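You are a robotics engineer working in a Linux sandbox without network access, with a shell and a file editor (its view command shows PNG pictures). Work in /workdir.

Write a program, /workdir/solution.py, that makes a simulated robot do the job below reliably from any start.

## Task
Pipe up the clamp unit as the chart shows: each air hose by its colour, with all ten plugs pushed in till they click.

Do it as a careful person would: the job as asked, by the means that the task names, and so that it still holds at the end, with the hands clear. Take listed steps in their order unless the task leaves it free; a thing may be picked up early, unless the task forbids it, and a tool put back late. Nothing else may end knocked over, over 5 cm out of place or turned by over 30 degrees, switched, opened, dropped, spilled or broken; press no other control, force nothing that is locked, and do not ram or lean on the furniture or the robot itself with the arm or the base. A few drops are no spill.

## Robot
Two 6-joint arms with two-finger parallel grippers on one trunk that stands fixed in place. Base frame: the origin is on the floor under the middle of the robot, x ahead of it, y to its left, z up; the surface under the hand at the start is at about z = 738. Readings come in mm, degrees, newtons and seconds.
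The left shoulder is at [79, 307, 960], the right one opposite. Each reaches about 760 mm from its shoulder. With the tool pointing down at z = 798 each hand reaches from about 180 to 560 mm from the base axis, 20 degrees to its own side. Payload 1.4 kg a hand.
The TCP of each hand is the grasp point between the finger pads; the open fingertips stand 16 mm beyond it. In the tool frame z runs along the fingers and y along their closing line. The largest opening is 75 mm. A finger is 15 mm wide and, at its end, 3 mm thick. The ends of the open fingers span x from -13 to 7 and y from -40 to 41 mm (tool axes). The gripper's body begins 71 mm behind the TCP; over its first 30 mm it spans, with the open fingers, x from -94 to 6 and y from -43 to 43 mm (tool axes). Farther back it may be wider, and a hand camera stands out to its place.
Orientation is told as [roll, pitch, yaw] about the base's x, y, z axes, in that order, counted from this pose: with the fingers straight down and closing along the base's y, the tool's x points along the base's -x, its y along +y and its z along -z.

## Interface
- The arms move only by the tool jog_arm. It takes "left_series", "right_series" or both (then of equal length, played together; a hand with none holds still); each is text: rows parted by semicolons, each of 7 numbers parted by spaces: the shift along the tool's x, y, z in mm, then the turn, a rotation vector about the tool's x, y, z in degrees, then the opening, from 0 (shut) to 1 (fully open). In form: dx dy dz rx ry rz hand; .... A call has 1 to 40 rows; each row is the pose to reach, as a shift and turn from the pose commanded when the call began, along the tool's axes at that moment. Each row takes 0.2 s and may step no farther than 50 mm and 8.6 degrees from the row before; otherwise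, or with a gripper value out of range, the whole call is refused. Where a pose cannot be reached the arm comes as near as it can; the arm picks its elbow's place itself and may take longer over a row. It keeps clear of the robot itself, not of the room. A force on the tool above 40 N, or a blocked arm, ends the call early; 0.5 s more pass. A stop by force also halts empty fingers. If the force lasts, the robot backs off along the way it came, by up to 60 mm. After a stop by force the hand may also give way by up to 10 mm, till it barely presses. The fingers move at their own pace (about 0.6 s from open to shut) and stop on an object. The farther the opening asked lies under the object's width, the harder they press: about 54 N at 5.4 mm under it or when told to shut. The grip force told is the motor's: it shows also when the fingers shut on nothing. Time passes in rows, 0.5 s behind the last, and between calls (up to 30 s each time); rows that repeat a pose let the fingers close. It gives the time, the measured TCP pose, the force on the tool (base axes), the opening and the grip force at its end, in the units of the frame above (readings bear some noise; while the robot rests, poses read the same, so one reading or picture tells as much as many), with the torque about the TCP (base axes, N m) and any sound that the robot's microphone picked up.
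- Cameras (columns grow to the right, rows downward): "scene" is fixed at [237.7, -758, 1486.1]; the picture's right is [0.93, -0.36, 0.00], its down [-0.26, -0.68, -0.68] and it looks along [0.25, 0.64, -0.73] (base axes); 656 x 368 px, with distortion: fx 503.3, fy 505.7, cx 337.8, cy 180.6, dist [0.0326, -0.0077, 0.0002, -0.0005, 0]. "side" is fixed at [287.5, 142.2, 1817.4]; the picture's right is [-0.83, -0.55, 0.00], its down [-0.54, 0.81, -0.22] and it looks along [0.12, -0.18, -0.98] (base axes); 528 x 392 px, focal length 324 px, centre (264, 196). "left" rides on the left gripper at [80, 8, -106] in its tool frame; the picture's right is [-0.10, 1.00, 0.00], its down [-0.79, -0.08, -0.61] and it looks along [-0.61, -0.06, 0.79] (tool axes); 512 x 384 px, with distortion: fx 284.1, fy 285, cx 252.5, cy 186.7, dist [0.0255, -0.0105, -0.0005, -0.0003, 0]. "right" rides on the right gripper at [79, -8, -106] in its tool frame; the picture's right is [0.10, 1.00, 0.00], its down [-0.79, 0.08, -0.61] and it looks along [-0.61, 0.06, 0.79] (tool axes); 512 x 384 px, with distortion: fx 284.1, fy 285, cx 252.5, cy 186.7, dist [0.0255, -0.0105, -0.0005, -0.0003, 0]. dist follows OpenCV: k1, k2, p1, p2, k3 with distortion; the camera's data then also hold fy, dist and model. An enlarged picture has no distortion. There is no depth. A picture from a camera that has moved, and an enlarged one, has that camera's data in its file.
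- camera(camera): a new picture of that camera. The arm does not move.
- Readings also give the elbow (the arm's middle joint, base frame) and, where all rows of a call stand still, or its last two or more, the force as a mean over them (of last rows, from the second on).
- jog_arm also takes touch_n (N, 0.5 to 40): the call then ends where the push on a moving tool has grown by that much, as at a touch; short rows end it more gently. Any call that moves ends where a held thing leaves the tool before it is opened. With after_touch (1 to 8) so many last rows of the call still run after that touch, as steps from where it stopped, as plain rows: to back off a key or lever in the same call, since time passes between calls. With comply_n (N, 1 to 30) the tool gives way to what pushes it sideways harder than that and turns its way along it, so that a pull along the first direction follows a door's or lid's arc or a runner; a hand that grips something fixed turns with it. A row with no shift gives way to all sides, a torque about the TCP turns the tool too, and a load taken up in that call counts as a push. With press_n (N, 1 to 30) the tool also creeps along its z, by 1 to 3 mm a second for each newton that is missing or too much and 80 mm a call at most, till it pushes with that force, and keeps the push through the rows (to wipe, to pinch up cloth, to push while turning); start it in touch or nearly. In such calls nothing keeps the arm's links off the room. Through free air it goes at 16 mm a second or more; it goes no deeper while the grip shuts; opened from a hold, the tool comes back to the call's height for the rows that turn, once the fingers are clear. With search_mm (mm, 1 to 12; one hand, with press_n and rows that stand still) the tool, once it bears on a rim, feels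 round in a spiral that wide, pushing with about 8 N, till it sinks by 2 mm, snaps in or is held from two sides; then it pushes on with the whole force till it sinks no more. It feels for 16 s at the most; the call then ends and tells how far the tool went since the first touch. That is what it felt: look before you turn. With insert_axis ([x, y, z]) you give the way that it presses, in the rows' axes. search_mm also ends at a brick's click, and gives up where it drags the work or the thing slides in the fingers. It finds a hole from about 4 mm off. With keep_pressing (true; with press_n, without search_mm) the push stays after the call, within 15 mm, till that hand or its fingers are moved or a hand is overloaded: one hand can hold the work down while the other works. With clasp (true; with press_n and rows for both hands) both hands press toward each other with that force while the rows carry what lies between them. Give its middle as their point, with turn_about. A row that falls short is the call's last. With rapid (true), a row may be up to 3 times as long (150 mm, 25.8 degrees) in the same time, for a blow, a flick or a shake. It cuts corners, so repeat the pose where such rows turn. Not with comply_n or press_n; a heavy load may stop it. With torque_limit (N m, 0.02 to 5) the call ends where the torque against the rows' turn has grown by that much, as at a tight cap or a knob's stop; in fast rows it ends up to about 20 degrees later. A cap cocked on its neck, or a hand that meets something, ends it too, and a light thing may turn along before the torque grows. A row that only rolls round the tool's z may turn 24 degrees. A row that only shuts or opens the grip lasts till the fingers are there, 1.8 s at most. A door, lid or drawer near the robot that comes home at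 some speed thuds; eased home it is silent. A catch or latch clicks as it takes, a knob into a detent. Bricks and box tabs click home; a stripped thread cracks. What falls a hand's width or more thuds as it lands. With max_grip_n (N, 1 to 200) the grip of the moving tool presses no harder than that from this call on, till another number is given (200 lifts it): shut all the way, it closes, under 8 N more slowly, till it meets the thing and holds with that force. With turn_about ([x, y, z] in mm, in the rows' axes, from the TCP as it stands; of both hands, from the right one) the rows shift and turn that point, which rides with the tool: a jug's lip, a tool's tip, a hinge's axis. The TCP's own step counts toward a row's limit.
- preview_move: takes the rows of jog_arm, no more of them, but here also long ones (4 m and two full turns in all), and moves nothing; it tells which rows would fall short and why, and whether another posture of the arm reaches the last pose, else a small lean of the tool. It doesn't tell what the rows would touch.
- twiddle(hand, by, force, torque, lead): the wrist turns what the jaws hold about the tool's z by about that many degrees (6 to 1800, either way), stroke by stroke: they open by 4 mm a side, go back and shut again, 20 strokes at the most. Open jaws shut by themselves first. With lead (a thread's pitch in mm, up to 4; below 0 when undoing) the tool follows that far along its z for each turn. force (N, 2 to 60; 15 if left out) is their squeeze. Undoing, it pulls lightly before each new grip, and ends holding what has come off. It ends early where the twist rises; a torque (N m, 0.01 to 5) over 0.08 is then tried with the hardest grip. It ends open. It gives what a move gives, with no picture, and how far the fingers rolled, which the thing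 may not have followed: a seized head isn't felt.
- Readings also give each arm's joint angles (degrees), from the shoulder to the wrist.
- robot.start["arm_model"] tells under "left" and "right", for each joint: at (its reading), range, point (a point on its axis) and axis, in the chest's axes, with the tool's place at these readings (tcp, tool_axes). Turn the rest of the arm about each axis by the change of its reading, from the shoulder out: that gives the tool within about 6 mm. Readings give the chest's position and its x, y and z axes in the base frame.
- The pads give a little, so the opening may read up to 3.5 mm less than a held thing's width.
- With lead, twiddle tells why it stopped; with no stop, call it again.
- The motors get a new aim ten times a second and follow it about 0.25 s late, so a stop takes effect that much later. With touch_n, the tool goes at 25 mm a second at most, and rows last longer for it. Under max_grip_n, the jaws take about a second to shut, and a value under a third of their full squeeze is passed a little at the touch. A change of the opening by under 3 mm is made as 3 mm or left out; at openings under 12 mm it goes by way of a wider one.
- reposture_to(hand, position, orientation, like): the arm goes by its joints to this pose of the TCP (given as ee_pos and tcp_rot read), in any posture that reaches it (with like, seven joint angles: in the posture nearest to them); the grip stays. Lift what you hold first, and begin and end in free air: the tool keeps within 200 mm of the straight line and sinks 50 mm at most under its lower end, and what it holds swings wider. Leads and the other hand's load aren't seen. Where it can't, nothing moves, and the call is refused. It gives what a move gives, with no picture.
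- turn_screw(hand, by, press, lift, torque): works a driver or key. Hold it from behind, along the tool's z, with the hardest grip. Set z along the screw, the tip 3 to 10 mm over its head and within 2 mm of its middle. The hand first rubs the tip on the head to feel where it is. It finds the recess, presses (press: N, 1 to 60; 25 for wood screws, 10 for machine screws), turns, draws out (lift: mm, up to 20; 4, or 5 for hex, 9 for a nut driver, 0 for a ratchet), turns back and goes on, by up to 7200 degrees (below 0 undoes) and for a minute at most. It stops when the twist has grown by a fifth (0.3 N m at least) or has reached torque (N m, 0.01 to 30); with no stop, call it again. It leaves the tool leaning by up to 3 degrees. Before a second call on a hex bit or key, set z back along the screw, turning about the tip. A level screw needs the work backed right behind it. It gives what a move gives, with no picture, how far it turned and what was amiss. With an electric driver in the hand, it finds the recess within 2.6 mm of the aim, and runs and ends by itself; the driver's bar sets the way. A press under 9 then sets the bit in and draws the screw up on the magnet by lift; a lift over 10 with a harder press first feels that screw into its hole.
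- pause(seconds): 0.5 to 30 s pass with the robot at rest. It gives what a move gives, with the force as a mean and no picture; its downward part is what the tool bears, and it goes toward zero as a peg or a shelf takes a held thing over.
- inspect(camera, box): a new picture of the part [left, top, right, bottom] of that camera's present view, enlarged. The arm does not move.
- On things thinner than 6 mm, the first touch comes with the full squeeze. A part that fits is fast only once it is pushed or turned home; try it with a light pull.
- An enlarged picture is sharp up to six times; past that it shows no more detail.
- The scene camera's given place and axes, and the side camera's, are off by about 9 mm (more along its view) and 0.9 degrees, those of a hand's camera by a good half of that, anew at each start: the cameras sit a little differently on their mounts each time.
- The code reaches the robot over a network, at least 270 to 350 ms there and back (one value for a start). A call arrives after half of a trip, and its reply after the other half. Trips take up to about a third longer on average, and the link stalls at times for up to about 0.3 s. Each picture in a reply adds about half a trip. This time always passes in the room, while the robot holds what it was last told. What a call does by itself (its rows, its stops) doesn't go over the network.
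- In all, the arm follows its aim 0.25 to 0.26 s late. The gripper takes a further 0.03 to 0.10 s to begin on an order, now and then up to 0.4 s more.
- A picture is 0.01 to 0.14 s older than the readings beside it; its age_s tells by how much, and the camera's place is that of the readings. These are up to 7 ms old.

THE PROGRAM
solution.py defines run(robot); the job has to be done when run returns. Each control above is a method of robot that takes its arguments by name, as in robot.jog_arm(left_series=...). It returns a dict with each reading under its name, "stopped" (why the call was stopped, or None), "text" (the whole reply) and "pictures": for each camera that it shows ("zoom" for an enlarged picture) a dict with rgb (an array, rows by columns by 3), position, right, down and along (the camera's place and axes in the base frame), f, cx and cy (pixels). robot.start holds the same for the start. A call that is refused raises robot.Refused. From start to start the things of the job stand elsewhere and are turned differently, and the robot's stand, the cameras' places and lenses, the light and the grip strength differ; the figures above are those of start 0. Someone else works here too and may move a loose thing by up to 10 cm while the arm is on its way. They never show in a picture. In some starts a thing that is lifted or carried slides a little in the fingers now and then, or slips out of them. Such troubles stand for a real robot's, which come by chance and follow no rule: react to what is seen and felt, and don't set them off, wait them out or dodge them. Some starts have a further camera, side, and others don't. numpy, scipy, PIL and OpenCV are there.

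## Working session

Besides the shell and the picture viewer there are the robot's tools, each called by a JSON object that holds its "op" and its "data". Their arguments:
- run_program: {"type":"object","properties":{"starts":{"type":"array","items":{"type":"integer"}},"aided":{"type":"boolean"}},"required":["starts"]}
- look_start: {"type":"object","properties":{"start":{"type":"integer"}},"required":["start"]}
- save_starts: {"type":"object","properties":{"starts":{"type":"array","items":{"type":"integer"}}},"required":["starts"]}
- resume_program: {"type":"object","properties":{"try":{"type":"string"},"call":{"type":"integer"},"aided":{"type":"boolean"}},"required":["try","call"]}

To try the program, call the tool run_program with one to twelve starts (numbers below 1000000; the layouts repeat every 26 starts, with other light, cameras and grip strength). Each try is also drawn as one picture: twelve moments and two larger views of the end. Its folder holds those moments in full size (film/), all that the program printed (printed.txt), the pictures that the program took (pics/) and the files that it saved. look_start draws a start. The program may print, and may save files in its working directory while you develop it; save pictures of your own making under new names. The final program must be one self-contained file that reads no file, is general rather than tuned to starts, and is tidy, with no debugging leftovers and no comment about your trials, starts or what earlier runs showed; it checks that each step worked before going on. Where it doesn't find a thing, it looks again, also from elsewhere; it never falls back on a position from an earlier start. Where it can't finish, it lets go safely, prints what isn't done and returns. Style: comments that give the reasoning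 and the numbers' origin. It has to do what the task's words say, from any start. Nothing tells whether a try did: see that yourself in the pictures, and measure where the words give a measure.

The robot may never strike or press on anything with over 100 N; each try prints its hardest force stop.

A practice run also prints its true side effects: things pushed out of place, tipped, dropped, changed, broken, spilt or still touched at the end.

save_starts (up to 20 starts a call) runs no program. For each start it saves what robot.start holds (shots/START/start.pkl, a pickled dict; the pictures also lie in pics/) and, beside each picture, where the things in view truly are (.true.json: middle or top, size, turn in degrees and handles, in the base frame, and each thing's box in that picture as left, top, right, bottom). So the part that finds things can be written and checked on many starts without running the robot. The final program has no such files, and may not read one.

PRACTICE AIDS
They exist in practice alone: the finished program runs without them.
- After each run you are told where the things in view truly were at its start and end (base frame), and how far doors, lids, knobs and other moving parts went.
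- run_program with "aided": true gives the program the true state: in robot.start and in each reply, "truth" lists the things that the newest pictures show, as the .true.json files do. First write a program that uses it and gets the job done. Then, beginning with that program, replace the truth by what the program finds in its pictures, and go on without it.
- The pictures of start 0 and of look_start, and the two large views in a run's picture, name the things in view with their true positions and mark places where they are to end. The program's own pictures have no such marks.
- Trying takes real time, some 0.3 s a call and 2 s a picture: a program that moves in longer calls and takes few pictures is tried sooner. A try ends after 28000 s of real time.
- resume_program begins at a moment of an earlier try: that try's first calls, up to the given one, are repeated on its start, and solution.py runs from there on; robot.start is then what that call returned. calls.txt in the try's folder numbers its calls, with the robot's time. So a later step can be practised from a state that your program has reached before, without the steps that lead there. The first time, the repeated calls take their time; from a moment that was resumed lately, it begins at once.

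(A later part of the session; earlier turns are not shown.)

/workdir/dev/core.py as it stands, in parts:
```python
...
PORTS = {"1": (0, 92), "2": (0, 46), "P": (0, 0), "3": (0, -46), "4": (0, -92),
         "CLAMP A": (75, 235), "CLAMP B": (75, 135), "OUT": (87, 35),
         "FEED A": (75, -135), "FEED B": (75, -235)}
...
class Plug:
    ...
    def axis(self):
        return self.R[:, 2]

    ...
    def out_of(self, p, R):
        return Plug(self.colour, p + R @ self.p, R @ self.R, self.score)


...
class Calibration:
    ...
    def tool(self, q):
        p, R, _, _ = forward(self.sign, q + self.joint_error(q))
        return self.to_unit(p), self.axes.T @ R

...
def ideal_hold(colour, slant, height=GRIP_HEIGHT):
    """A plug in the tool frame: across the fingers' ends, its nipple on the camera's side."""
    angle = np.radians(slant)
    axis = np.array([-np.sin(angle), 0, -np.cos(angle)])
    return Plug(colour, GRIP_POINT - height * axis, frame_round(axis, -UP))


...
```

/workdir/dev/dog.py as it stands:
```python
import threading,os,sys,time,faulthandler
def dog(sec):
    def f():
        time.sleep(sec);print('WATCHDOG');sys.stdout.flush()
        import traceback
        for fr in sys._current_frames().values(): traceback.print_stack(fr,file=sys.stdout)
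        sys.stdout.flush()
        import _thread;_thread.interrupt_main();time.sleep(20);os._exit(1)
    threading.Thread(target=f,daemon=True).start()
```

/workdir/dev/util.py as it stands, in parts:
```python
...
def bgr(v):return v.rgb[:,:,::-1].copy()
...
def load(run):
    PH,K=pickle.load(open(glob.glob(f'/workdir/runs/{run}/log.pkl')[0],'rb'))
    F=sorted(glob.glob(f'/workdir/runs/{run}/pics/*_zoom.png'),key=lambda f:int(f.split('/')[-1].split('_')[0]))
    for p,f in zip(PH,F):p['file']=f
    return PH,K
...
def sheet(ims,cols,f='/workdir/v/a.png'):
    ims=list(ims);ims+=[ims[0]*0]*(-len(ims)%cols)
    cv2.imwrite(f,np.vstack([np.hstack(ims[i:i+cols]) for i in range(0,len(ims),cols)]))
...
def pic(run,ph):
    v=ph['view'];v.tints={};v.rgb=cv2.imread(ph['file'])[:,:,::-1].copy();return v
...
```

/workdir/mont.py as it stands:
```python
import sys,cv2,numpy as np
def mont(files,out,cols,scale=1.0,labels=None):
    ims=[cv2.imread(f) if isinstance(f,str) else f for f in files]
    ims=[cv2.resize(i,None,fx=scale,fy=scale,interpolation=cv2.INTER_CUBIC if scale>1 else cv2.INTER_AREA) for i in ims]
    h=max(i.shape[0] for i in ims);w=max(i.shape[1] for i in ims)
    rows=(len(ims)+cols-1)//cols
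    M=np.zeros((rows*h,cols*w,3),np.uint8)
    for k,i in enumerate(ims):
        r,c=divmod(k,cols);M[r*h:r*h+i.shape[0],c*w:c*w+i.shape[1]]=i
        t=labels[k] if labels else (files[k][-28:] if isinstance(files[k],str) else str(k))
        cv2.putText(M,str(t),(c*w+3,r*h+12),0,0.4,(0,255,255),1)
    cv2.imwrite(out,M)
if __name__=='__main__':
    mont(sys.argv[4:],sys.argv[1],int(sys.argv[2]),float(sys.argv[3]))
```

```bash
cd /workdir; sed -n 255,345p src/h_job.py
```

```text
            yield from (Rake(self.obstacles(arm, self.loose[colour][0]).without_own(), colour, self.curves[colour], others) for arm in self.workers)

    def options(self, colour):
        """Kinds of step that get on with this hose: for each a cost, and the steps, which are planned only if need be."""
        def shifting(each):
            return 60 + 120 * len(self.burdens[each]) + 60 * self.shifted.count(each)

        yield 250 * len(self.burdens[colour]), self.grasps(colour)
        yield shifting(colour), self.shifts(colour)
        yield shifting(colour) + 90, self.rakes(colour)
        for upper in self.burdens[colour]:
            yield shifting(upper) + 20, self.shifts(upper, aside=True)

    @functools.cache
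    def crowding(self, colour, done):
        """The least cost of getting at all the open ports, if this hose comes next after those that are done."""
        then = copy.copy(self)
        then.seated = {port for each in done for port in CHART[each]}
        then.loose = {each: [] for each in CHART}
        then.curves = {each: hose_curve(*then.ends(each)) for each in done}
        cost = 0
        for port in CHART[colour][::-1]:
            cost += min([2 * IMPOSSIBLE] + [best_side(then.obstacles(arm, seated_plug(colour, port)),
                                                      ideal_hold(colour, SLANTS[1]), port)[1] for arm in self.workers])
            then.seated.add(port)
        done |= {colour}
        return cost + min((self.crowding(each, done) for each in CHART if each not in done), default=0)

    def choose(self):
        """The cheapest next step. A begun hose is finished first; a new one should not wall in other ports."""
        done = frozenset(colour for colour in CHART if set(CHART[colour]) <= self.seated)
        kinds = [(cost + (0 if self.anchor(colour) else 500 + 3 * self.crowding(colour, done)), steps)
                 for colour in CHART if self.loose[colour] for cost, steps in self.options(colour)]
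        least, best = np.inf, None
        for cost, steps in sorted(kinds, key=lambda kind: kind[0]):
            for step in steps if cost < least else ():
                if step.cost < IMPOSSIBLE and cost + step.cost < least:
                    least, best = cost + step.cost, step
        return best

    def fetch(self, rake):
        arm = rake.arm
        self.park(self.arms[arm is self.arms[0]])
        arm.opening = 0
        self.go(arm, rake.q[0])
        # Some 2 N keep the fingertips on the table, however the soft arm hangs.
        stroke = rake.q[1:-1] + push_lead(arm, rake.q[1:-1], GRIP_POINT, -2 * UP)
        if not (arm.move(stroke[:1], 0.2) and arm.move([*stroke[1:], rake.q[-1]], 0.25)):
            raise Trouble("the %s arm was stopped while it drew the %s hose" % (arm.side, rake.colour))

    def look_closely(self, arm, plug):
        view = arm.photo(plug.p, 75)
        found = refit(view, plug, resting)
        if found.score < 0.7:
            found = max([found] + [fine_fit(view, [guess], resting) for guess in spot_plugs(view, plug.colour, 2)],
                        key=lambda fit: fit.score)
        if found.score < 0.45:
            raise Trouble("the %s plug is not seen where it was" % plug.colour)
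        plug.p, plug.R, plug.score = found.p, found.R, found.score

    def approach(self, grasp):
        """Bring the open hand near the plug. Gives the grasp as planned anew from there."""
        arm, plug = grasp.arm, grasp.plug
        self.park(self.arms[arm is self.arms[0]])
        arm.opening = grasp.opening
        for _ in range(3):
            self.go(arm, grasp.above)
            self.look_closely(arm, plug)
            grasp = Grasp(self.obstacles(arm, plug), plug, grasp.holds, grasp.port, arm.q)
            if grasp.cost > IMPOSSIBLE:
                raise Trouble("the %s plug cannot be taken as it lies" % plug.colour)
            arm.opening = grasp.opening
            if abs(grasp.above - arm.q).max() < 12 and norm(arm.model.tool(grasp.above)[0] - arm.pose()[0]) < 14:
                break
        arm.move([grasp.q + 0.4 * (grasp.above - grasp.q)], 0.15)
        return grasp

    def take(self, grasp):
        """Steer the fingers round the plug, or round the hose behind it, by eye, and shut them."""
        arm, plug, axes = grasp.arm, grasp.plug, grasp.arm.model.tool(grasp.q)[1]
        pinch = grip_height(grasp.hold) > NECK
        # The depth between the pads matters most; across them, the fingers centre the plug.
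        gauges = block_diag((axes @ grasp.hold.R).T / np.c_[[1.2, 2.5, 2.0 + 2 * pinch]], np.eye(3) / 3)
        for tries in range(7):
            self.look_closely(arm, plug)
            p, R = arm.pose()
            if lies_flat(plug):
                plug.R = frame_round(plug.axis * [1, 1, 0], plug.R[:, 0])
            miss = np.r_[plug.at(grip_height(grasp.hold)) - p - R @ grasp.spot, turn_vector(axes @ R.T)]
            if abs(gauges[:3] @ miss).max() < 1 + (tries / 4) ** 2:
                break
```

```bash
cd /workdir; ls runs | tail -8; for s in 2 17 24; do echo "=== $s"; cat runs/031_start$s/printed.txt | cut -c1-200 | head -40; done; cat dev/harness.py
```

```text
030_start20
030_start24
030_start3
030_start7
030_start8
031_start17
031_start2
031_start24
=== 2
^^^^^^^^^^^^^^^^^^^^^^^^^^^^^^^^^^^^^
KeyboardInterrupt: time is up
seated 1 sim 411 cpu 42 real 708 pics 124
=== 17
^^^^^^^^^^^^^^^^^^^^^^^^^^^^^^^^^^^^^
KeyboardInterrupt: time is up
seated 2 sim 486 cpu 56 real 701 pics 155
=== 24
^^^^^^^^^^^^^^^^^^^^^^^^^^^^^^^^^^^^^
KeyboardInterrupt: time is up
seated 2 sim 429 cpu 72 real 701 pics 188
"""Wraps the robot: logs calls, pictures and truth for offline work."""
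import pickle,time,traceback,sys,numpy as np,copy,cv2
import core
from core import *
from dog import dog
np.set_printoptions(precision=1,suppress=True,linewidth=200)
PH=[];CALLS=[];STATE={'t':0,'n':0,'truth':None,'tag':'','job':None}
LOG=open('trace.txt','w',buffering=1)
def log(*a):print('%3d %5.0f'%(STATE['n'],STATE['t']),*a,file=LOG)
def both(*a):log('##',*a)
core.print=both
class Wrap:
    def __init__(s,r):s.r=r;s.start=r.start;s.Refused=r.Refused
    def __getattr__(s,n):
        f=getattr(s.r,n)
        def g(**k):
            if time.time()>STATE['end']:raise KeyboardInterrupt('time is up')
            STATE['n']+=1
            try:o=f(**k)
            except s.r.Refused as e:both('  !REFUSED',n,str(e)[:200]);raise
            STATE['t']=o.get('time_s',STATE['t'])
            STATE['last']=o
            if o.get('pictures'):STATE['truth']=o.get('truth')
            x={a:b for a,b in o.items() if (a in('stopped','heard') or 'out of reach' in a) and b}
            if x:(log if x=={'heard':'snap'} else both)('  !call %d %s'%(STATE['n'],n),str(x)[:260])
            return o
        return g
def caller():
    f=sys._getframe(2);n=[]
    while f and len(n)<3:
        if f.f_code.co_filename.endswith('core.py') and f.f_code.co_name!='photo':n.append(f.f_code.co_name)
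        f=f.f_back
    return '<'.join(n)
def hook(obj,name):
    def deco(g):
        f=getattr(obj,name)
        setattr(obj,name,lambda *a,**k:g(f,*a,**k))
    return deco
@hook(core.Camera,'photo')
def _(f,cam,*a,**k):
    v=f(cam,*a,**k);d=dict(view=View(None,v.f,v.centre,v.p,v.R),side=cam.name,truth=STATE['truth'],call=STATE['n'],t=STATE['t'],tag=STATE['tag'] or caller(),fits=[])
    for arm in STATE['job'].arms:
        if arm.side==cam.name:d.update(q=arm.q.copy(),cmd=arm.command.copy(),tool=arm.pose(),x=arm.model.x.copy(),width=arm.width,force=arm.force)
    PH.append(d);return v
@hook(core.Job,'__init__')
def _(f,job,*a):STATE['job']=job;f(job,*a)
@hook(core,'fine_fit')
def _(f,view,plug,*a,**k):
    o=f(view,plug,*a,**k);PH[-1]['fits'].append(('plug',view.p,view.R,o.p.copy(),o.R.copy(),o.score,o.colour));return o
@hook(core,'find_port')
def _(f,view,e,*a):
    o=f(view,e,*a);PH[-1]['fits'].append(('port',view.p,view.R,o[0],np.eye(3),o[1],''));STATE['found']=o[1];return o
def tilt(p):return 'p%s tilt %.0f az %.0f s%.2f'%(p.p,angle_between(p.axis,UP),np.degrees(np.arctan2(-p.axis[1],-p.axis[0])),p.score)
@hook(core.Job,'check_hold')
def _(f,job,arm,*a):
    o=f(job,arm,*a);h=o[0];log('   hold #%d'%(len(PH)-1),(h.at(GRIP_HEIGHT)-GRIP_POINT)@frame_round(h.axis,-UP),'slant %.1f y %.1f s%.2f w%.1f'%(np.degrees(np.arctan2(-h.axis[0],-h.axis[2])),np.degrees(h.axis[1]),h.score,arm.width));return o
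@hook(core.Job,'sight_port')
def _(f,job,arm,held,port,*a):
    o=f(job,arm,held,port,*a);h,m=o[:2];p,R=arm.pose();w=h.out_of(p,R);m=m+w.at(TIP);B=frame_round(UP,R[:,2])
    log('   port',(m-port_top(port))@B,'f%.2f TIP'%STATE['found'],(w.at(TIP)-m)@B,'lean',np.degrees(w.axis@B)[:2],'F',arm.force@arm.model.axes@B);return o
@hook(core.Job,'look_closely')
def _(f,job,arm,plug,*a):
    o=f(job,arm,plug,*a);log('   look #%d'%(len(PH)-1),tilt(plug),'in tool',(lambda h:(h.at(GRIP_HEIGHT)-GRIP_POINT)@frame_round(h.axis,-UP))(plug.into(*arm.pose())));return o
@hook(core.Arm,'play')
def _(f,arm,c,*a,**k):
    o=f(arm,c,*a,**k);CALLS.append(dict(n=STATE['n'],side=arm.side,cmd=np.array(c),q=arm.q.copy(),F=arm.force,tag=caller()))
    return o
@hook(core.Job,'press')
def _(f,job,arm,held,force):
    o=f(job,arm,held,force);w=held.out_of(*arm.pose());log('   press %.0f'%force,o,'F',arm.force,'tip z %.1f lean %.1f'%(w.at(TIP)[2]-PORT_TOP,angle_between(w.axis,UP)));return o
@hook(core.Job,'take')
def _(f,job,*a):
    snap(job,'take');return f(job,*a)
@hook(core.Arm,'creep')
def _(f,arm,t,*a,**k):
    q=arm.q+t;o=f(arm,t,*a,**k);log('   creep',t,'err',arm.pose()[0]-arm.model.tool(q)[0]);return o
@hook(core.Arm,'move')
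def _(f,arm,w,*a,**k):
    o=f(arm,w,*a,**k);log('   move',caller(),len(w),arm.side[0],arm.q.round(),arm.pose()[0].round(),'err',arm.pose()[0]-arm.model.tool(w[-1])[0]);return o
@hook(core.Job,'survey')
def _(f,job,cs,*a,**k):
    f(job,cs,*a,**k)
    for c in cs:log(' survey',c,[tilt(p) for p in job.loose[c]])
@hook(core.Job,'choose')
def _(f,job,*a):
    snap(job,'choose');STATE.setdefault('jobs',[]).append(freeze(job));o=f(job,*a);g=getattr(o,'grasp',o)
    g and log(' choose cost %.0f/%.0f op %.0f'%(o.cost,g.cost,getattr(g,'opening',0)),getattr(g,'spot',''),g.q.reshape(-1,6)[:2][-1].round(),g.place.round(),'' if g is o else tilt(g.hold.out_of(*g.arm.model.tool(o.q))),{k:v for k,v in job.burdens.items() if v});return o
@hook(core.Job,'raise_hose')
def _(f,job,*a):
    f(job,*a);snap(job,'raised')
@hook(core.Job,'carry')
def _(f,job,*a):
    o=f(job,*a);snap(job,'carried');return o
def snap(job,tag):
    if job.watchers and STATE.get('film',1):STATE['tag']='film '+tag;job.watchers[0].photo(np.array([110,0,60.]),480);STATE['tag']=''
def freeze(job):
    d={k:copy.deepcopy(v) for k,v in job.__dict__.items() if k not in('robot','arms','watchers','workers','setbacks')};d['setbacks']=[]
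    d['n']=STATE['n'];d['armstate']=[(a.side,a.q.copy(),a in getattr(job,'workers',[])) for a in job.arms];return d
def guard(robot,f,sec):
    dog(sec+150);STATE['end']=time.time()+sec;t0=time.process_time();t1=time.time();keep={}
    try:f(Wrap(robot),keep)
    except BaseException:both(traceback.format_exc()[-900:] if time.time()<STATE['end'] else 'TIME UP');print(traceback.format_exc()[-80:].strip())
    job=STATE['job']
    for a in job.arms:
        keep[a.side]=a.model;a.model.sightings=[(s[0],None,*s[2:4]) for s in a.model.sightings]
    keep['jobs']=STATE.get('jobs',[])+[freeze(job)];keep['calls']=CALLS
    for p in PH:p['view'].rgb=None
    pickle.dump((PH,keep),open('log.pkl','wb'))
    print('seated %d sim %.0f cpu %.0f real %.0f pics %d'%(len(job.seated),STATE['t'],time.process_time()-t0,time.time()-t1,len(PH)))

def revive(robot,run,call):
    ph,K=pickle.load(open('/workdir/runs/%s/log.pkl'%run,'rb'))
    STATE['n']=call;job=core.Job(robot)
    d=[j for j in K['jobs'] if j['n']<=call+1][-1]
    job.__dict__.update({k:v for k,v in d.items() if k not in('sounds','n','armstate')})
    for a in job.arms:
        a.model=K[a.side]
        if a.width<20:a.opening=0
    job.workers=[a for a,x in zip(job.arms,d['armstate']) if x[2]]
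    for name in('scene','side'):
        v=[p['view'] for p in ph if p['side']==name and 'pose_watchers' not in p['tag']]
        if v:c=core.Camera(robot,name);c.p,c.R=v[-1].p,v[-1].R;job.watchers.append(c)
    return job
```

```bash
cd /workdir; grep -v "  move\|   creep\|   press" runs/031_start2/trace.txt | cut -c1-230 | head -150
```

```text
 64   111  survey black ['p[149.   92.7   8.7] tilt 90 az 90 s0.86', 'p[ 148.5 -230.2    7.8] tilt 90 az -90 s0.75']
 64   111  survey red ['p[168.7 159.3   8.3] tilt 88 az 111 s0.80', 'p[ 225.8 -154.9    8.5] tilt 90 az -89 s0.80']
 64   111  survey blue ['p[189.  -56.6   9. ] tilt 90 az -102 s0.79', 'p[240.5 260.6   7.8] tilt 90 az 85 s0.79']
 64   111  survey yellow ['p[ 262.7 -133.4    8.5] tilt 90 az -89 s0.83', 'p[254.  188.3   7.8] tilt 90 az 92 s0.79']
 64   111  survey green ['p[ 334.7 -234.7    7.9] tilt 90 az -83 s0.81', 'p[292.3  84.6   7.8] tilt 90 az 98 s0.81']
 65   111  choose cost 9/3 op 20 [-3.   0.  11.5] [ 16.  71.  44.  68.  89. -76.] [ 335. -235.    8.] p[ 295.9 -310.    11.8] tilt 90 az -90 s0.00 {'red': ['blue'], 'blue': ['red']}
 65   111 ## shifting the green hose with the right arm
 68   137    look #39 p[ 336.2 -233.1    7.9] tilt 90 az -82 s0.91 in tool [-40.7   4.5 -32.2]
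 71   141    look #41 p[ 335.9 -233.4    7.8] tilt 90 az -82 s0.90 in tool [-22.2  -3.2 -32.9]
 73   144    look #42 p[ 336.1 -233.9    8. ] tilt 90 az -82 s0.91 in tool [ -4.3  -0.2 -32.3]
 75   148    look #43 p[ 335.9 -234.4    8.2] tilt 90 az -82 s0.90 in tool [ -2.9  -2.8 -32.9]
 77   151    look #44 p[ 336.  -234.5    8.2] tilt 90 az -82 s0.93 in tool [  0.9   2.1 -31.8]
103   180  survey green ['p[ 298.5 -307.4    7.8] tilt 90 az -87 s0.83', 'p[281.3  14.1   8. ] tilt 89 az 91 s0.78']
104   180  choose cost 6/6 op 32 [-3.   0.  11.5] [ 15.  68.  62.  63. 119. -70.] [ 298. -307.    8.]  {'red': ['blue'], 'blue': ['red']}
104   180 ## taking the green hose to port 4 with the right arm
107   200    look #65 p[ 299.2 -307.1    8.5] tilt 90 az -87 s0.92 in tool [-37.3   3.3 -13.8]
110   203    look #67 p[ 299.4 -309.1    8.1] tilt 90 az -87 s0.90 in tool [-17.1  -1.1  -7.3]
112   207    look #68 p[ 299.5 -309.     8.3] tilt 90 az -87 s0.90 in tool [-2.4 -0.6 -1.2]
114   210    look #69 p[ 299.  -306.5    8.3] tilt 90 az -87 s0.90 in tool [-0.4  0.   2.8]
116   213    look #70 p[ 299.3 -306.4    8.5] tilt 90 az -87 s0.91 in tool [-0.5  0.1  1.7]
118   216    hold #71 [-0.5  0.3  1.7] slant 60.4 y 0.1 s0.75 w17.0
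121   223    hold #73 [-0.5  0.3  1.7] slant 60.6 y 0.1 s0.74 w17.0
127   244    hold #75 [-0.5  0.3  1.7] slant 61.1 y 0.0 s0.75 w17.0
129   248    hold #76 [-0.6  0.4  1.7] slant 61.3 y -0.1 s0.74 w17.0
129   248    port [ 0.4  0.6 -0.4] f0.81 TIP [-1.5  1.3  6.8] lean [ 0.6 -0.5] F [ 1.1 -0.8  2. ]
131   252    hold #77 [-0.6  0.4  1.7] slant 61.4 y 0.0 s0.73 w17.0
131   252    port [ 0.5  0.  -0.6] f0.92 TIP [-1.2 -4.7  1.8] lean [0.4 1.8] F [0.3 0.1 1.1]
133   255    hold #78 [-0.   0.3  1.5] slant 62.3 y 0.1 s0.72 w17.0
133   255    port [ 0.4  0.1 -0.6] f0.84 TIP [-2.5 -3.9  4.5] lean [1.5 0.1] F [ 0.2 -0.   1.8]
135   258    hold #79 [-0.6  0.4  1.7] slant 61.3 y -0.1 s0.74 w17.0
135   258    port [ 0.6 -0.2 -0.4] f0.86 TIP [-0.8 -3.7  5.3] lean [ 0.3 -0.3] F [-0.6 -0.5 -0.9]
138   264    hold #80 [-0.6  0.3  1.7] slant 61.1 y 0.0 s0.75 w17.0
138   264    port [ 0.3 -0.4 -1.4] f0.84 TIP [-0.4  0.3 -2.9] lean [ 0.2 -1.3] F [0.8 0.6 3.8]
141   270   !call 141 jog_arm {'heard': 'snap'}
163   287  survey green ['p[120.8 127.6  15.4] tilt 62 az 52 s0.91']
164   287  choose cost 16/16 op 32 [-3.  -0.  11.5] [ 43.  37. 111.  40. 103. -96.] [121. 128.  15.]  {'red': ['blue'], 'blue': ['red']}
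164   287 ## taking the green hose to port FEED B with the left arm
167   306    look #98 p[122.  125.9  14.1] tilt 62 az 52 s0.91 in tool [-34.7  -0.9 -23.1]
170   309    look #100 p[121.9 127.9  13.5] tilt 63 az 52 s0.90 in tool [-13.8   3.1 -10.9]
172   313    look #101 p[121.4 126.2  13.9] tilt 64 az 51 s0.86 in tool [-1.  -0.2  2.6]
174   316    look #102 p[121.4 126.2  14.3] tilt 63 az 51 s0.89 in tool [ 0.2  0.8 -0.6]
176   318    hold #103 [ 0.2  0.2 -0.6] slant 55.9 y -0.0 s0.73 w14.6
179   322    hold #105 [ 0.2  0.2 -0.7] slant 56.3 y -0.1 s0.72 w14.6
183   335    hold #107 [-0.1  0.2 -0.7] slant 56.5 y -0.2 s0.70 w14.6
185   342    hold #108 [-0.1  0.1 -0.6] slant 56.0 y -0.1 s0.72 w14.6
185   342    port [0.2 0.2 0.8] f0.44 TIP [-28.7 -18.  -23.1] lean [6.4 4. ] F [-7.  -3.3  0.1]
187   345    hold #109 [-0.1  0.2 -0.7] slant 56.3 y -0.1 s0.70 w14.6
187   345    port [-0.   0.7  0.6] f0.48 TIP [-26.4 -18.2 -24.4] lean [5.6 4.1] F [-5.4 -2.1  0.1]
189   349    hold #110 [-0.1  0.2 -0.7] slant 56.2 y -0.1 s0.71 w14.6
189   349    port [-0.   2.6  1.7] f0.46 TIP [-24.8 -18.  -23.4] lean [4.8 3.3] F [-1.3  1.1 -3.9]
191   353    hold #111 [-0.1  0.2 -0.6] slant 56.2 y -0.2 s0.71 w14.6
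191   353    port [-0.5  3.1  1.9] f0.43 TIP [-25.1 -17.9 -24.1] lean [4.5 4. ] F [-1.  1. -5.]
191   353 ## something keeps the green plug from port FEED B
194   359    hold #112 [-0.2  0.2 -0.6] slant 56.2 y -0.2 s0.73 w14.6
197   365    hold #114 [-0.   0.2 -0.7] slant 56.8 y -0.2 s0.69 w14.6
199   372    hold #115 [-0.   0.2 -0.7] slant 56.6 y -0.1 s0.69 w14.6
199   372    port [0.3 0.3 1.1] f0.42 TIP [-31.8 -16.1 -24.8] lean [7.6 3.8] F [-7.8 -2.9  0.5]
201   375    hold #116 [-0.1  0.2 -0.7] slant 56.7 y -0.2 s0.71 w14.6
201   375    port [-0.4  1.5  0.7] f0.47 TIP [-29.  -16.4 -26.1] lean [6.4 3.8] F [-6.7 -1.5  0. ]
203   379    hold #117 [-0.1  0.2 -0.7] slant 56.6 y -0.2 s0.71 w14.6
203   379    port [-0.3  2.7  2.3] f0.42 TIP [-25.6 -16.3 -25.1] lean [4.8 2.9] F [-1.1  0.5 -4.2]
205   383    hold #118 [-0.   0.2 -0.7] slant 56.5 y -0.2 s0.72 w14.6
205   383    port [-0.7  3.6  2.4] f0.37 TIP [-26.1 -16.  -26.1] lean [4.5 3.6] F [ 0.3  0.3 -5.6]
205   383 ## something keeps the green plug from port FEED B
208   389    hold #119 [-0.1  0.2 -0.6] slant 56.1 y -0.1 s0.74 w14.6
211   398    hold #121 [-0.1  0.3 -0.7] slant 56.3 y -0.2 s0.71 w14.6
213   404    hold #122 [-0.2  0.3 -0.6] slant 56.2 y -0.3 s0.72 w14.6
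213   404    port [-0.3  1.7  1.2] f0.73 TIP [-12.  -14.5 -11.3] lean [4.2 2.2] F [-2.1  2.5 -3.6]
215   407    hold #123 [-0.1  0.3 -0.7] slant 56.5 y -0.3 s0.72 w14.6
215   407    port [-0.3  1.4  0.1] f0.55 TIP [-11.8 -12.8 -12.6] lean [4.4 2. ] F [ -1.6 -16.5  -3.5]
216   411 ## TIME UP
```

```bash
cd /workdir/dev; cat seq.py; cat films.py; cat util.py
```

```text
from util import *
# seq.py RUN start:from-to ...  top views at each choice, with the low part of the hand's path that followed
ims=[];S=2.2
for a in sys.argv[2:]:
    s,r=a.split(':');lo,hi=map(int,r.split('-'));run='%s_start%s'%(sys.argv[1],s);PH,K=load(run)
    F=[p for p in PH if p['tag']=='film choose'];T=[l for l in open('/workdir/runs/%s/trace.txt'%run) if '##' in l]
    for p,nx in zip(F,F[1:]+[dict(call=1e9)]):
        if not lo<=p['call']<=hi:continue
        v=pic(run,p);im=np.ascontiguousarray(v.top_view(v.rgb,np.array([170,0,5.]),(215,420),S)[0][::-1,::-1,::-1])
        U=lambda P:np.round(np.c_[(420-P[:,1])/S,(385-P[:,0])/S]).astype(np.int32)
        for c in K['calls']:
            if p['call']<c['n']<nx['call'] and 'press' not in c['tag']:
                q=c['cmd'];tp,R=K[c['side']].tool(q);tp=tp+R@GRIP_POINT
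                for u in U(tp[tp[:,2]<14]):cv2.circle(im,tuple(u.tolist()),1,(255,0,255),-1)
        t=[l.split('##')[1].replace(' the','').replace(' hose','').replace(' with','').replace(' arm','').strip()[:55] for l in T if p['call']<=int(l.split()[0])<nx['call']]
        ims.append(label(im,'%s c%d '%(s,p['call'])+'\n'.join(t[:2])))
sheet(ims,4)
from util import *
# films.py NNN W start:call[:tagprefix] ...  -> first picture at/after that call with the tag
ims=[];W=int(sys.argv[2])
for a in sys.argv[3:]:
    s,cs,*t=a.split(':');run='%s_start%s'%(sys.argv[1],s);PH,K=load(run)
    for c in cs.split(','):
        i=next(i for i,p in enumerate(PH) if p['call']>=int(c) and p['tag'].startswith(t[0] if t else 'film'))
        ims.append(shown(run,PH,i,W/cv2.imread(PH[i]['file']).shape[1]))
h=max(i.shape[0] for i in ims)
sheet([cv2.copyMakeBorder(i,0,h-i.shape[0],0,0,0) for i in ims],min(len(ims),1560//W))
from core import *
import pickle,sys,json,glob,time
sys.path.insert(0,'/workdir')
from mont import mont
np.set_printoptions(precision=1,suppress=True,linewidth=200)
def asview(c):
    K=np.array([[c['f'],0,c['cx']-.5],[0,c.get('fy',c['f']),c['cy']-.5],[0,0,1]]);K2=K.copy();K2[1,1]=c['f']
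    rgb=cv2.undistort(c['rgb'],K,np.array(c['dist'],float),None,K2) if 'dist' in c else c['rgb']
    return View(rgb,c['f'],K[:2,2],np.array(c['position'],float),np.c_[c['right'],c['down'],c['along']])
def bgr(v):return v.rgb[:,:,::-1].copy()
def line(im,v,a,b,col=(0,255,255),s=1):
    P=np.linspace(a,b,20);P=P[((P-v.p)@v.R[:,2])>30]
    if len(P)>1:cv2.polylines(im,[np.round(((v.project(P)+.5)*s-.5)*8).astype(np.int32)],False,col,1,cv2.LINE_AA,3)
def box(im,v,lo,hi,col=(0,255,255),s=1):
    C=np.array(list(itertools.product(*zip(lo,hi))),float)
    for a,b in itertools.combinations(C,2):
        if (a!=b).sum()==1:line(im,v,a,b,col,s)
def load(run):
    PH,K=pickle.load(open(glob.glob(f'/workdir/runs/{run}/log.pkl')[0],'rb'))
    F=sorted(glob.glob(f'/workdir/runs/{run}/pics/*_zoom.png'),key=lambda f:int(f.split('/')[-1].split('_')[0]))
    for p,f in zip(PH,F):p['file']=f
    return PH,K
def runs(pat):return [p.split('/')[-1] for p in sorted(glob.glob('/workdir/runs/'+pat))]
def reposed(ph,keep):return ph['view'].moved(*keep[ph['side']].camera(ph['q']))
def draw(im,v,p,R,edges=None,col=(255,0,255),s=1):
    P=np.transpose((edges or plug_edges)((v.p-p)@R),(1,0,2))[0]
    for u in v.project(p+P@R.T):cv2.circle(im,tuple(np.round(((u+.5)*s-.5)*8).astype(int).tolist()),8,col,-1,cv2.LINE_AA,3)
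def crop(im,v,p,half=32,out=200):
    u=v.project(p);h=half*v.f/norm(p-v.p);k=out/2/h
    return cv2.warpAffine(im,np.array([[k,0,out/2-k*u[0]],[0,k,out/2-k*u[1]]]),(out,out),flags=cv2.INTER_LINEAR)
def label(im,t):
    for i,l in enumerate(t.split('\n')):
        cv2.putText(im,l,(2,11+12*i),0,.38,(0,0,0),2,cv2.LINE_AA);cv2.putText(im,l,(2,11+12*i),0,.38,(255,255,255),1,cv2.LINE_AA)
    return im
def sheet(ims,cols,f='/workdir/v/a.png'):
    ims=list(ims);ims+=[ims[0]*0]*(-len(ims)%cols)
    cv2.imwrite(f,np.vstack([np.hstack(ims[i:i+cols]) for i in range(0,len(ims),cols)]))
def plot(series,xr,yr,size=(300,220),title=''):
    im=np.full((size[1],size[0],3),255,np.uint8)
    T=lambda x,y:np.round(np.c_[(np.asarray(x)-xr[0])/(xr[1]-xr[0])*size[0],(yr[1]-np.asarray(y))/(yr[1]-yr[0])*size[1]]).astype(np.int32)
    for r,ax in((xr,0),(yr,1)):
        st=10**np.floor(np.log10((r[1]-r[0])/2))
        for g in np.arange(np.ceil(r[0]/st),r[1]/st)*st:cv2.polylines(im,[T(*([[g,g],yr] if ax==0 else [xr,[g,g]]))],False,(120,)*3 if abs(g)<1e-9 else (220,)*3)
    for x,y,c,l in series:
        if l:cv2.polylines(im,[T(x,y)],False,c,1,cv2.LINE_AA)
        else:[cv2.circle(im,tuple(u.tolist()),2,c,-1) for u in T(x,y)]
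    cv2.rectangle(im,(0,0),size,(0,0,0));cv2.putText(im,title,(3,12),0,.4,(0,0,0));return im
class Fake:
    leads=LEADS;lead=Arm.lead
    def __init__(s,side,model,q=PARKED):s.side=side;s.sign=1 if side=='right' else -1;s.model=model;s.q=q;s.opening=s.width=32
def thaw(K,i):
    job=Job.__new__(Job);d=K['jobs'][i];job.__dict__.update(d)
    job.arms=[Fake(s,K[s],q) for s,q,w in d['armstate']];job.workers=[a for a,x in zip(job.arms,d['armstate']) if x[2]];return job
def pic(run,ph):
    v=ph['view'];v.tints={};v.rgb=cv2.imread(ph['file'])[:,:,::-1].copy();return v
def shown(run,PH,i,s=1,fits=True):
    ph=PH[i];v=pic(run,ph);im=cv2.resize(bgr(v),None,fx=s,fy=s,interpolation=cv2.INTER_AREA if s<1 else cv2.INTER_CUBIC);t='%s #%d c%d %s'%(run[9:],i,ph['call'],ph['tag'][:22])
    for kind,vp,vR,p,R,sc,c in ph['fits']:
        if fits:draw(im,v.moved(vp,vR),p,R,port_edges if kind=='port' else None,s=s)
        t+='\n%s %.2f'%(c or kind,sc)
    return label(im,t)
import os
if os.path.exists('/workdir/v/a.png'):os.remove('/workdir/v/a.png')
import copy
_K=None
def fakejob(x,y,z,yaw):
    global _K
    if _K is None:_K=load('019_start0')[1]
    job=Job.__new__(Job);job.arms=[Fake(s,copy.copy(_K[s])) for s in('left','right')];job.workers=job.arms
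    for a in job.arms:a.model.use(np.r_[np.array([x,y,z-(x-350)*.0175])-a.model.MIDDLE,0,0,yaw,np.zeros(12)])
    job.loose={c:[] for c in CHART};job.seated=set();job.curves={};job.setbacks=[];return job
```

```bash
cd /workdir/dev; grep "  move" ../runs/031_start2/trace.txt | awk '$1>=165 && $1<=216' | cut -c1-220; python3 films.py 031 520 2:179,183,197 2:185,199,213:check_hold
```

```text
166   306    move go<approach<handle 1 l [ 43.  33. 106.  49. 103. -95.] [125. 116.  68.] err [ 1.  -1.   0.6]
168   309    move approach<handle<step 1 l [ 41.  36. 107.  45.  99. -97.] [125. 119.  43.] err [ 0.2 -1.5  0.3]
177   322    move lift<raise_hose<set_in 1 l [ 41.  32. 105.  53. 100. -97.] [123. 125.  78.] err [0.2 1.5 1.1]
181   335    move go<carry<set_in 3 l [ 60.  40. 101.  -4.  66. -20.] [  59. -184.   61.] err [-15.6  39.6 -46.6]
184   342    move enter<set_in<handle 1 l [ 60.  43. 101. -11.  64. -19.] [  60. -198.   49.] err [-14.5  25.4 -30.3]
192   356    move lift<set_in<handle 1 l [ 60.  41. 102.  -7.  64. -18.] [  52. -185.   57.] err [-10.3  15.5 -21.5]
193   359    move lift<set_in<handle 1 l [ 60.  38. 102.  -0.  63. -18.] [  43. -171.   65.] err [ -9.3  13.7 -17.6]
195   365    move go<carry<set_in 3 l [ 61.  39. 103.  -6.  70. -17.] [  59. -183.   60.] err [-15.2  40.6 -47.8]
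198   372    move enter<set_in<handle 1 l [ 61.  43. 103. -13.  68. -16.] [  59. -197.   48.] err [-14.6  26.6 -31.5]
206   387    move lift<set_in<handle 1 l [ 61.  40. 105. -11.  68. -14.] [  52. -185.   56.] err [-10.   15.6 -21.6]
207   389    move lift<set_in<handle 1 l [ 61.  37. 105.  -4.  68. -14.] [  45. -171.   63.] err [ -7.   14.2 -17.3]
209   398    move go<carry<set_in 3 l [ 54.  69.  41.  64.  42. -78.] [  80. -197.   70.] err [ -2.5  29.3 -37.3]
212   404    move enter<set_in<handle 1 l [ 55.  69.  44.  56.  39. -76.] [  81. -212.   61.] err [ -1.3  15.1 -18.4]
```

View /workdir/v/a.png

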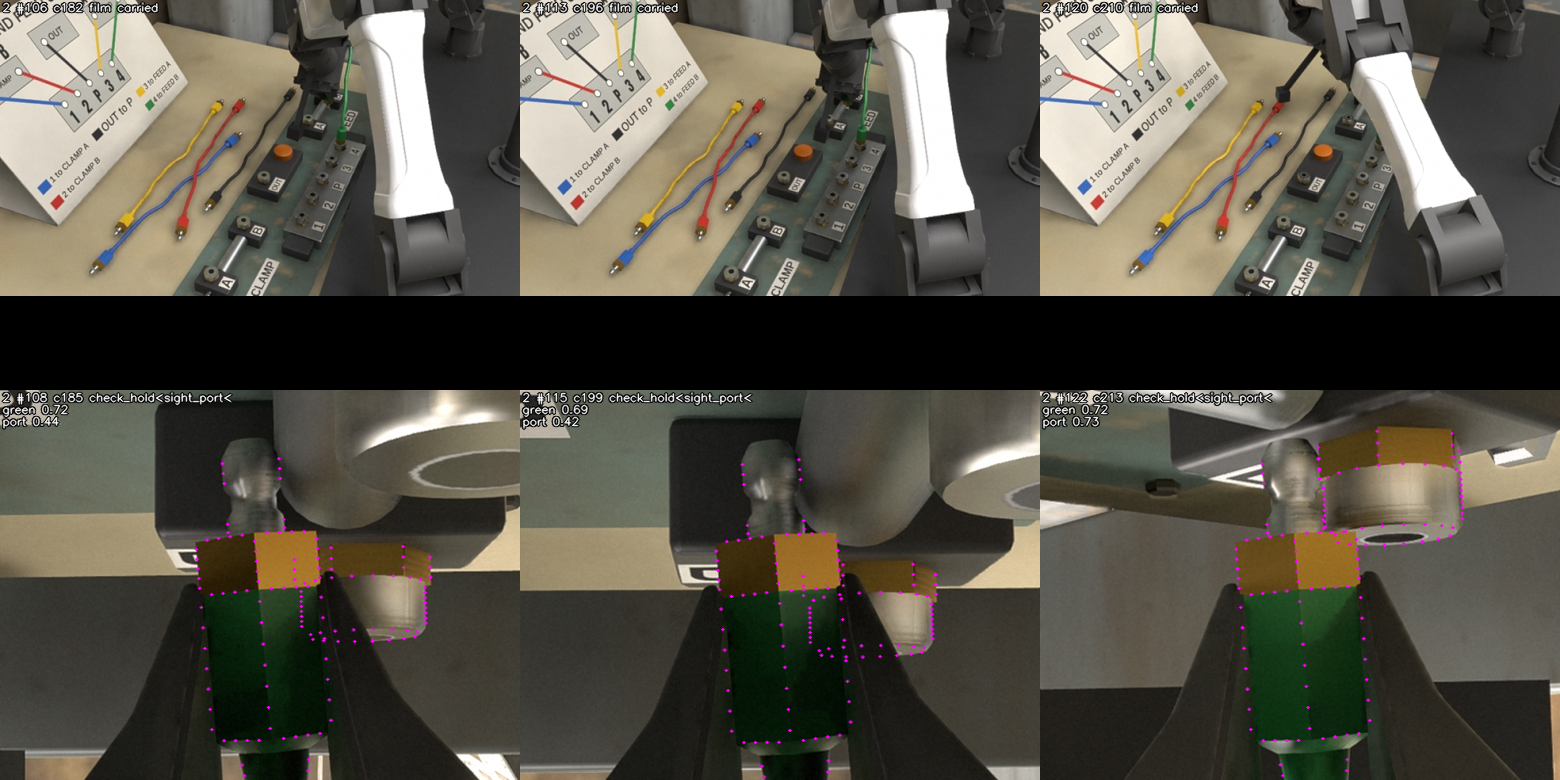

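```bash
cd /workdir/dev; grep "  move" ../runs/031_start2/trace.txt | awk '$1>=78 && $1<=165' | cut -c1-220; python3 films.py 031 390 2:70,79,104,119,125,163,170,178 17:70,79,100,115,122,149,160,170 
```

```text
 79   160    move raise_hose<relay<handle 3 r [ 36.  37.  52.  73. 105. -47.] [256. -88. 276.] err [-0.3  1.5 -5.4]
 81   164    move go<lay_down<relay 1 r [ 23.  37.  49.  77.  85. -60.] [ 280. -141.  274.] err [-1.7 -1.8 -5.8]
 82   171    move lay_down<relay<handle 3 r [  8.  56.  73.  54.  89. -76.] [ 298. -277.   25.] err [1.9 1.1 1.9]
 84   176    move let_go<handle<step 1 r [  9.  52.  70.  61.  89. -76.] [ 296. -275.   68.] err [-1.2  0.3 -2.6]
 85   180    move go<park<survey 1 r [-12. -27. 112.  65.  90.   0.] [  67. -369.  313.] err [-3.8  0.2  7.1]
106   200    move go<approach<handle 1 r [ 17.  65.  59.  70. 119. -68.] [ 296. -287.   57.] err [-2.4  2.8 -0.4]
108   203    move approach<handle<step 1 r [ 16.  65.  63.  64. 119. -69.] [ 300. -296.   37.] err [0.6 0.8 2.1]
119   223    move raise_hose<set_in<handle 3 r [ 27.  26.  68.  80. 120. -72.] [ 245. -230.  307.] err [-2.2  2.2 -1.4]
123   237    move go<carry<set_in 3 r [ 22. -10. 123.  57.  11. -89.] [  7. -83. 293.] err [ 0.1 -0.8 -0.8]
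124   240    move go<carry<set_in 1 r [ 21.   0. 139.  30.  11. -88.] [  8. -84. 191.] err [ 1.7 -1.5 -3.8]
125   244    move go<carry<set_in 1 r [  25.   24.  122.   58.   30. -113.] [   7. -102.  104.] err [-0.6 -0.6 -0.4]
128   248    move enter<set_in<handle 1 r [  25.   29.  124.   52.   30. -113.] [   7. -103.   74.] err [-0.6 -1.9 -2.5]
146   280    move let_go<handle<step 1 r [  25.   25.  123.   56.   30. -113.] [   7. -101.   99.] err [-0.3 -0.3  0.7]
147   287    move go<park<survey 3 r [-12. -26. 112.  64.  90.  -0.] [  73. -369.  310.] err [ 2.  -0.1  3.8]
```

View /workdir/v/a.png

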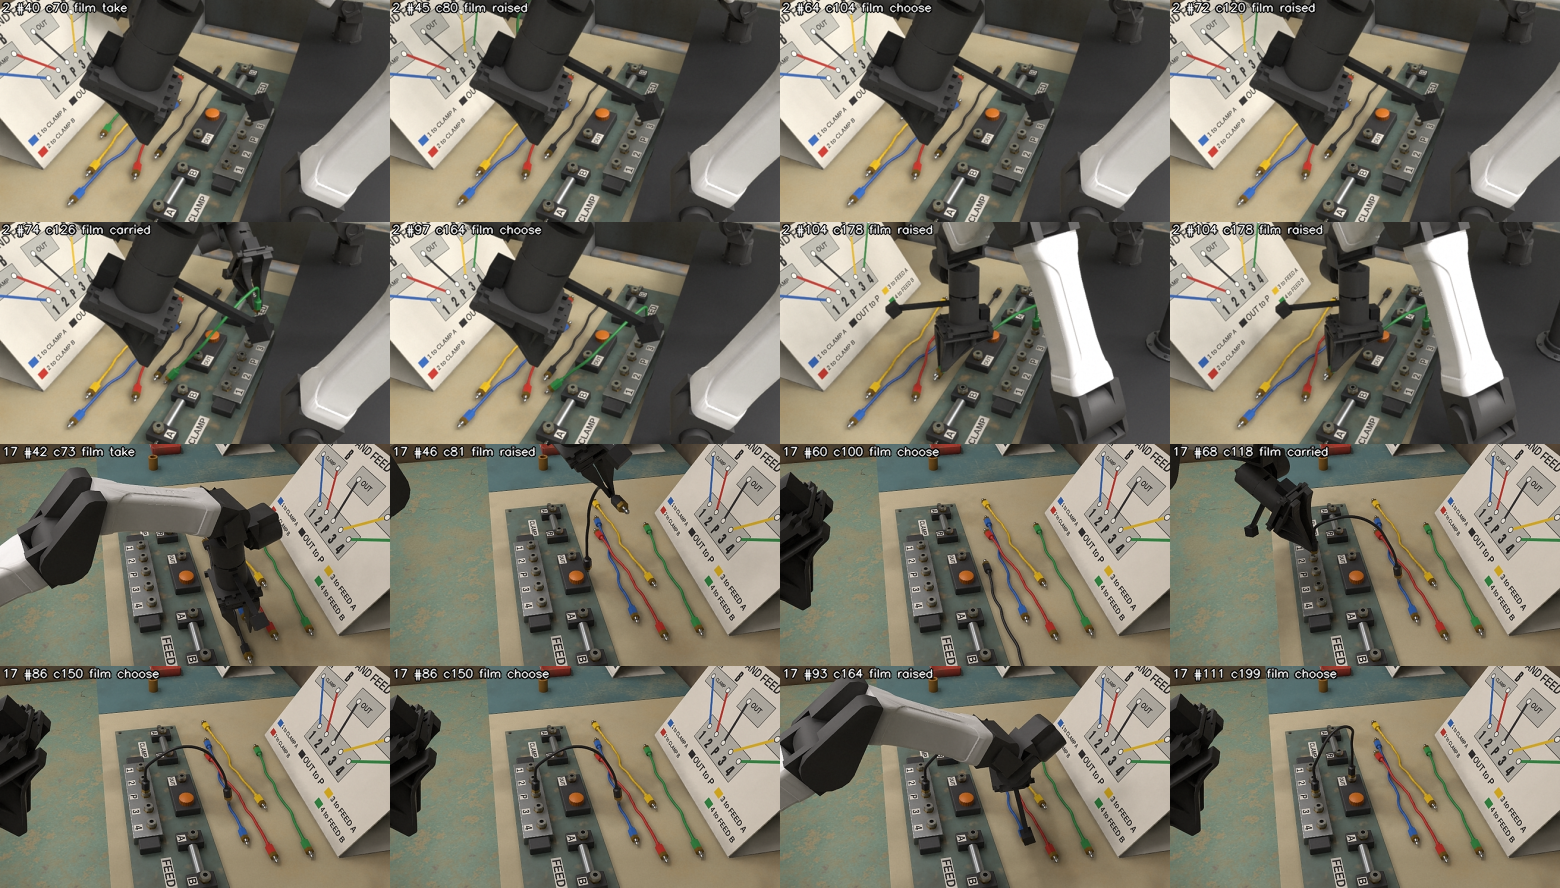

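```bash
cd /workdir/dev; ls ../runs/031_start2 ../runs/031_start2/film; cat > t.py <<'E'
from util import *
run='031_start2';PH,K=load(run)
ims=[]
for i in (106,120):
    v=pic(run,PH[i]);im=bgr(v);h,w=im.shape[:2];ims.append(cv2.resize(im[:h*2//3,w//2:],(600,450)))
    print(im.shape)
F=sorted(glob.glob('/workdir/runs/%s/film/*'%run))
for f in F[-4:]:ims.append(cv2.resize(cv2.imread(f),(600,450)))
sheet(ims,3)
print(PORTS)
for c in K['calls']:
    if c['n'] in(180,181):
        h=ideal_hold('green',56)
        for q in c['cmd'][::4]:
            p,R=K['left'].tool(q);w=h.out_of(p,R);print(q.round(),w.p.round(),w.axis.round(2),(-R[:,2]).round(2))
E
python3 t.py
```

```text
../runs/031_start2:
calls.txt
film
film.png
log.pkl
pics
printed.txt
solution.py
trace.txt

../runs/031_start2/film:
00_0s.png
01_23s.png
02_50s.png
03_80s.png
04_104s.png
05_124s.png
06_160s.png
07_190s.png
08_234s.png
09_277s.png
10_353s.png
11_411s.png
(373, 656, 3)
(373, 656, 3)
{'1': (0, 92), '2': (0, 46), 'P': (0, 0), '3': (0, -46), '4': (0, -92), 'CLAMP A': (75, 235), 'CLAMP B': (75, 135), 'OUT': (87, 35), 'FEED A': (75, -135), 'FEED B': (75, -235)}
[ 42.  33. 103.  54.  98. -95.] [117. 121.  64.] [-0.5 -0.7  0.5] [ 0.1 -0.2  1. ]
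[ 49.  34.  96.  61.  90. -83.] [87. 63. 82.] [-0.4 -0.7  0.5] [ 0.2 -0.1  1. ]
[ 51.  30.  96.  58.  91. -75.] [85. 38. 98.] [-0.4 -0.7  0.5] [ 0.1 -0.1  1. ]
[ 54.  28.  98.  50.  92. -64.] [ 89.  13. 102.] [-0.4 -0.8  0.6] [-0.  0.  1.]
[ 57.  26.  99.  42.  94. -54.] [ 90. -15. 109.] [-0.3 -0.7  0.6] [-0.1  0.1  1. ]
[ 59.  24. 101.  35.  95. -43.] [ 89. -45. 119.] [-0.3 -0.7  0.7] [-0.2  0.2  0.9]
[ 62.  22. 103.  27.  97. -32.] [ 85. -76. 132.] [-0.2 -0.6  0.8] [-0.3  0.3  0.9]
[ 62.  26. 101.  20.  92. -28.] [  87. -111.  117.] [-0.1 -0.5  0.8] [-0.3  0.4  0.9]
[ 61.  31. 100.   9.  82. -25.] [  87. -160.  106.] [-0.1 -0.3  0.9] [-0.2  0.6  0.8]
[ 61.  35.  99.  -2.  73. -21.] [  85. -204.  100.] [-0.1 -0.1  1. ] [-0.1  0.7  0.7]
[ 60.  40.  98. -13.  64. -17.] [  78. -239.  100.] [0. 0. 1.] [-0.   0.8  0.5]
```

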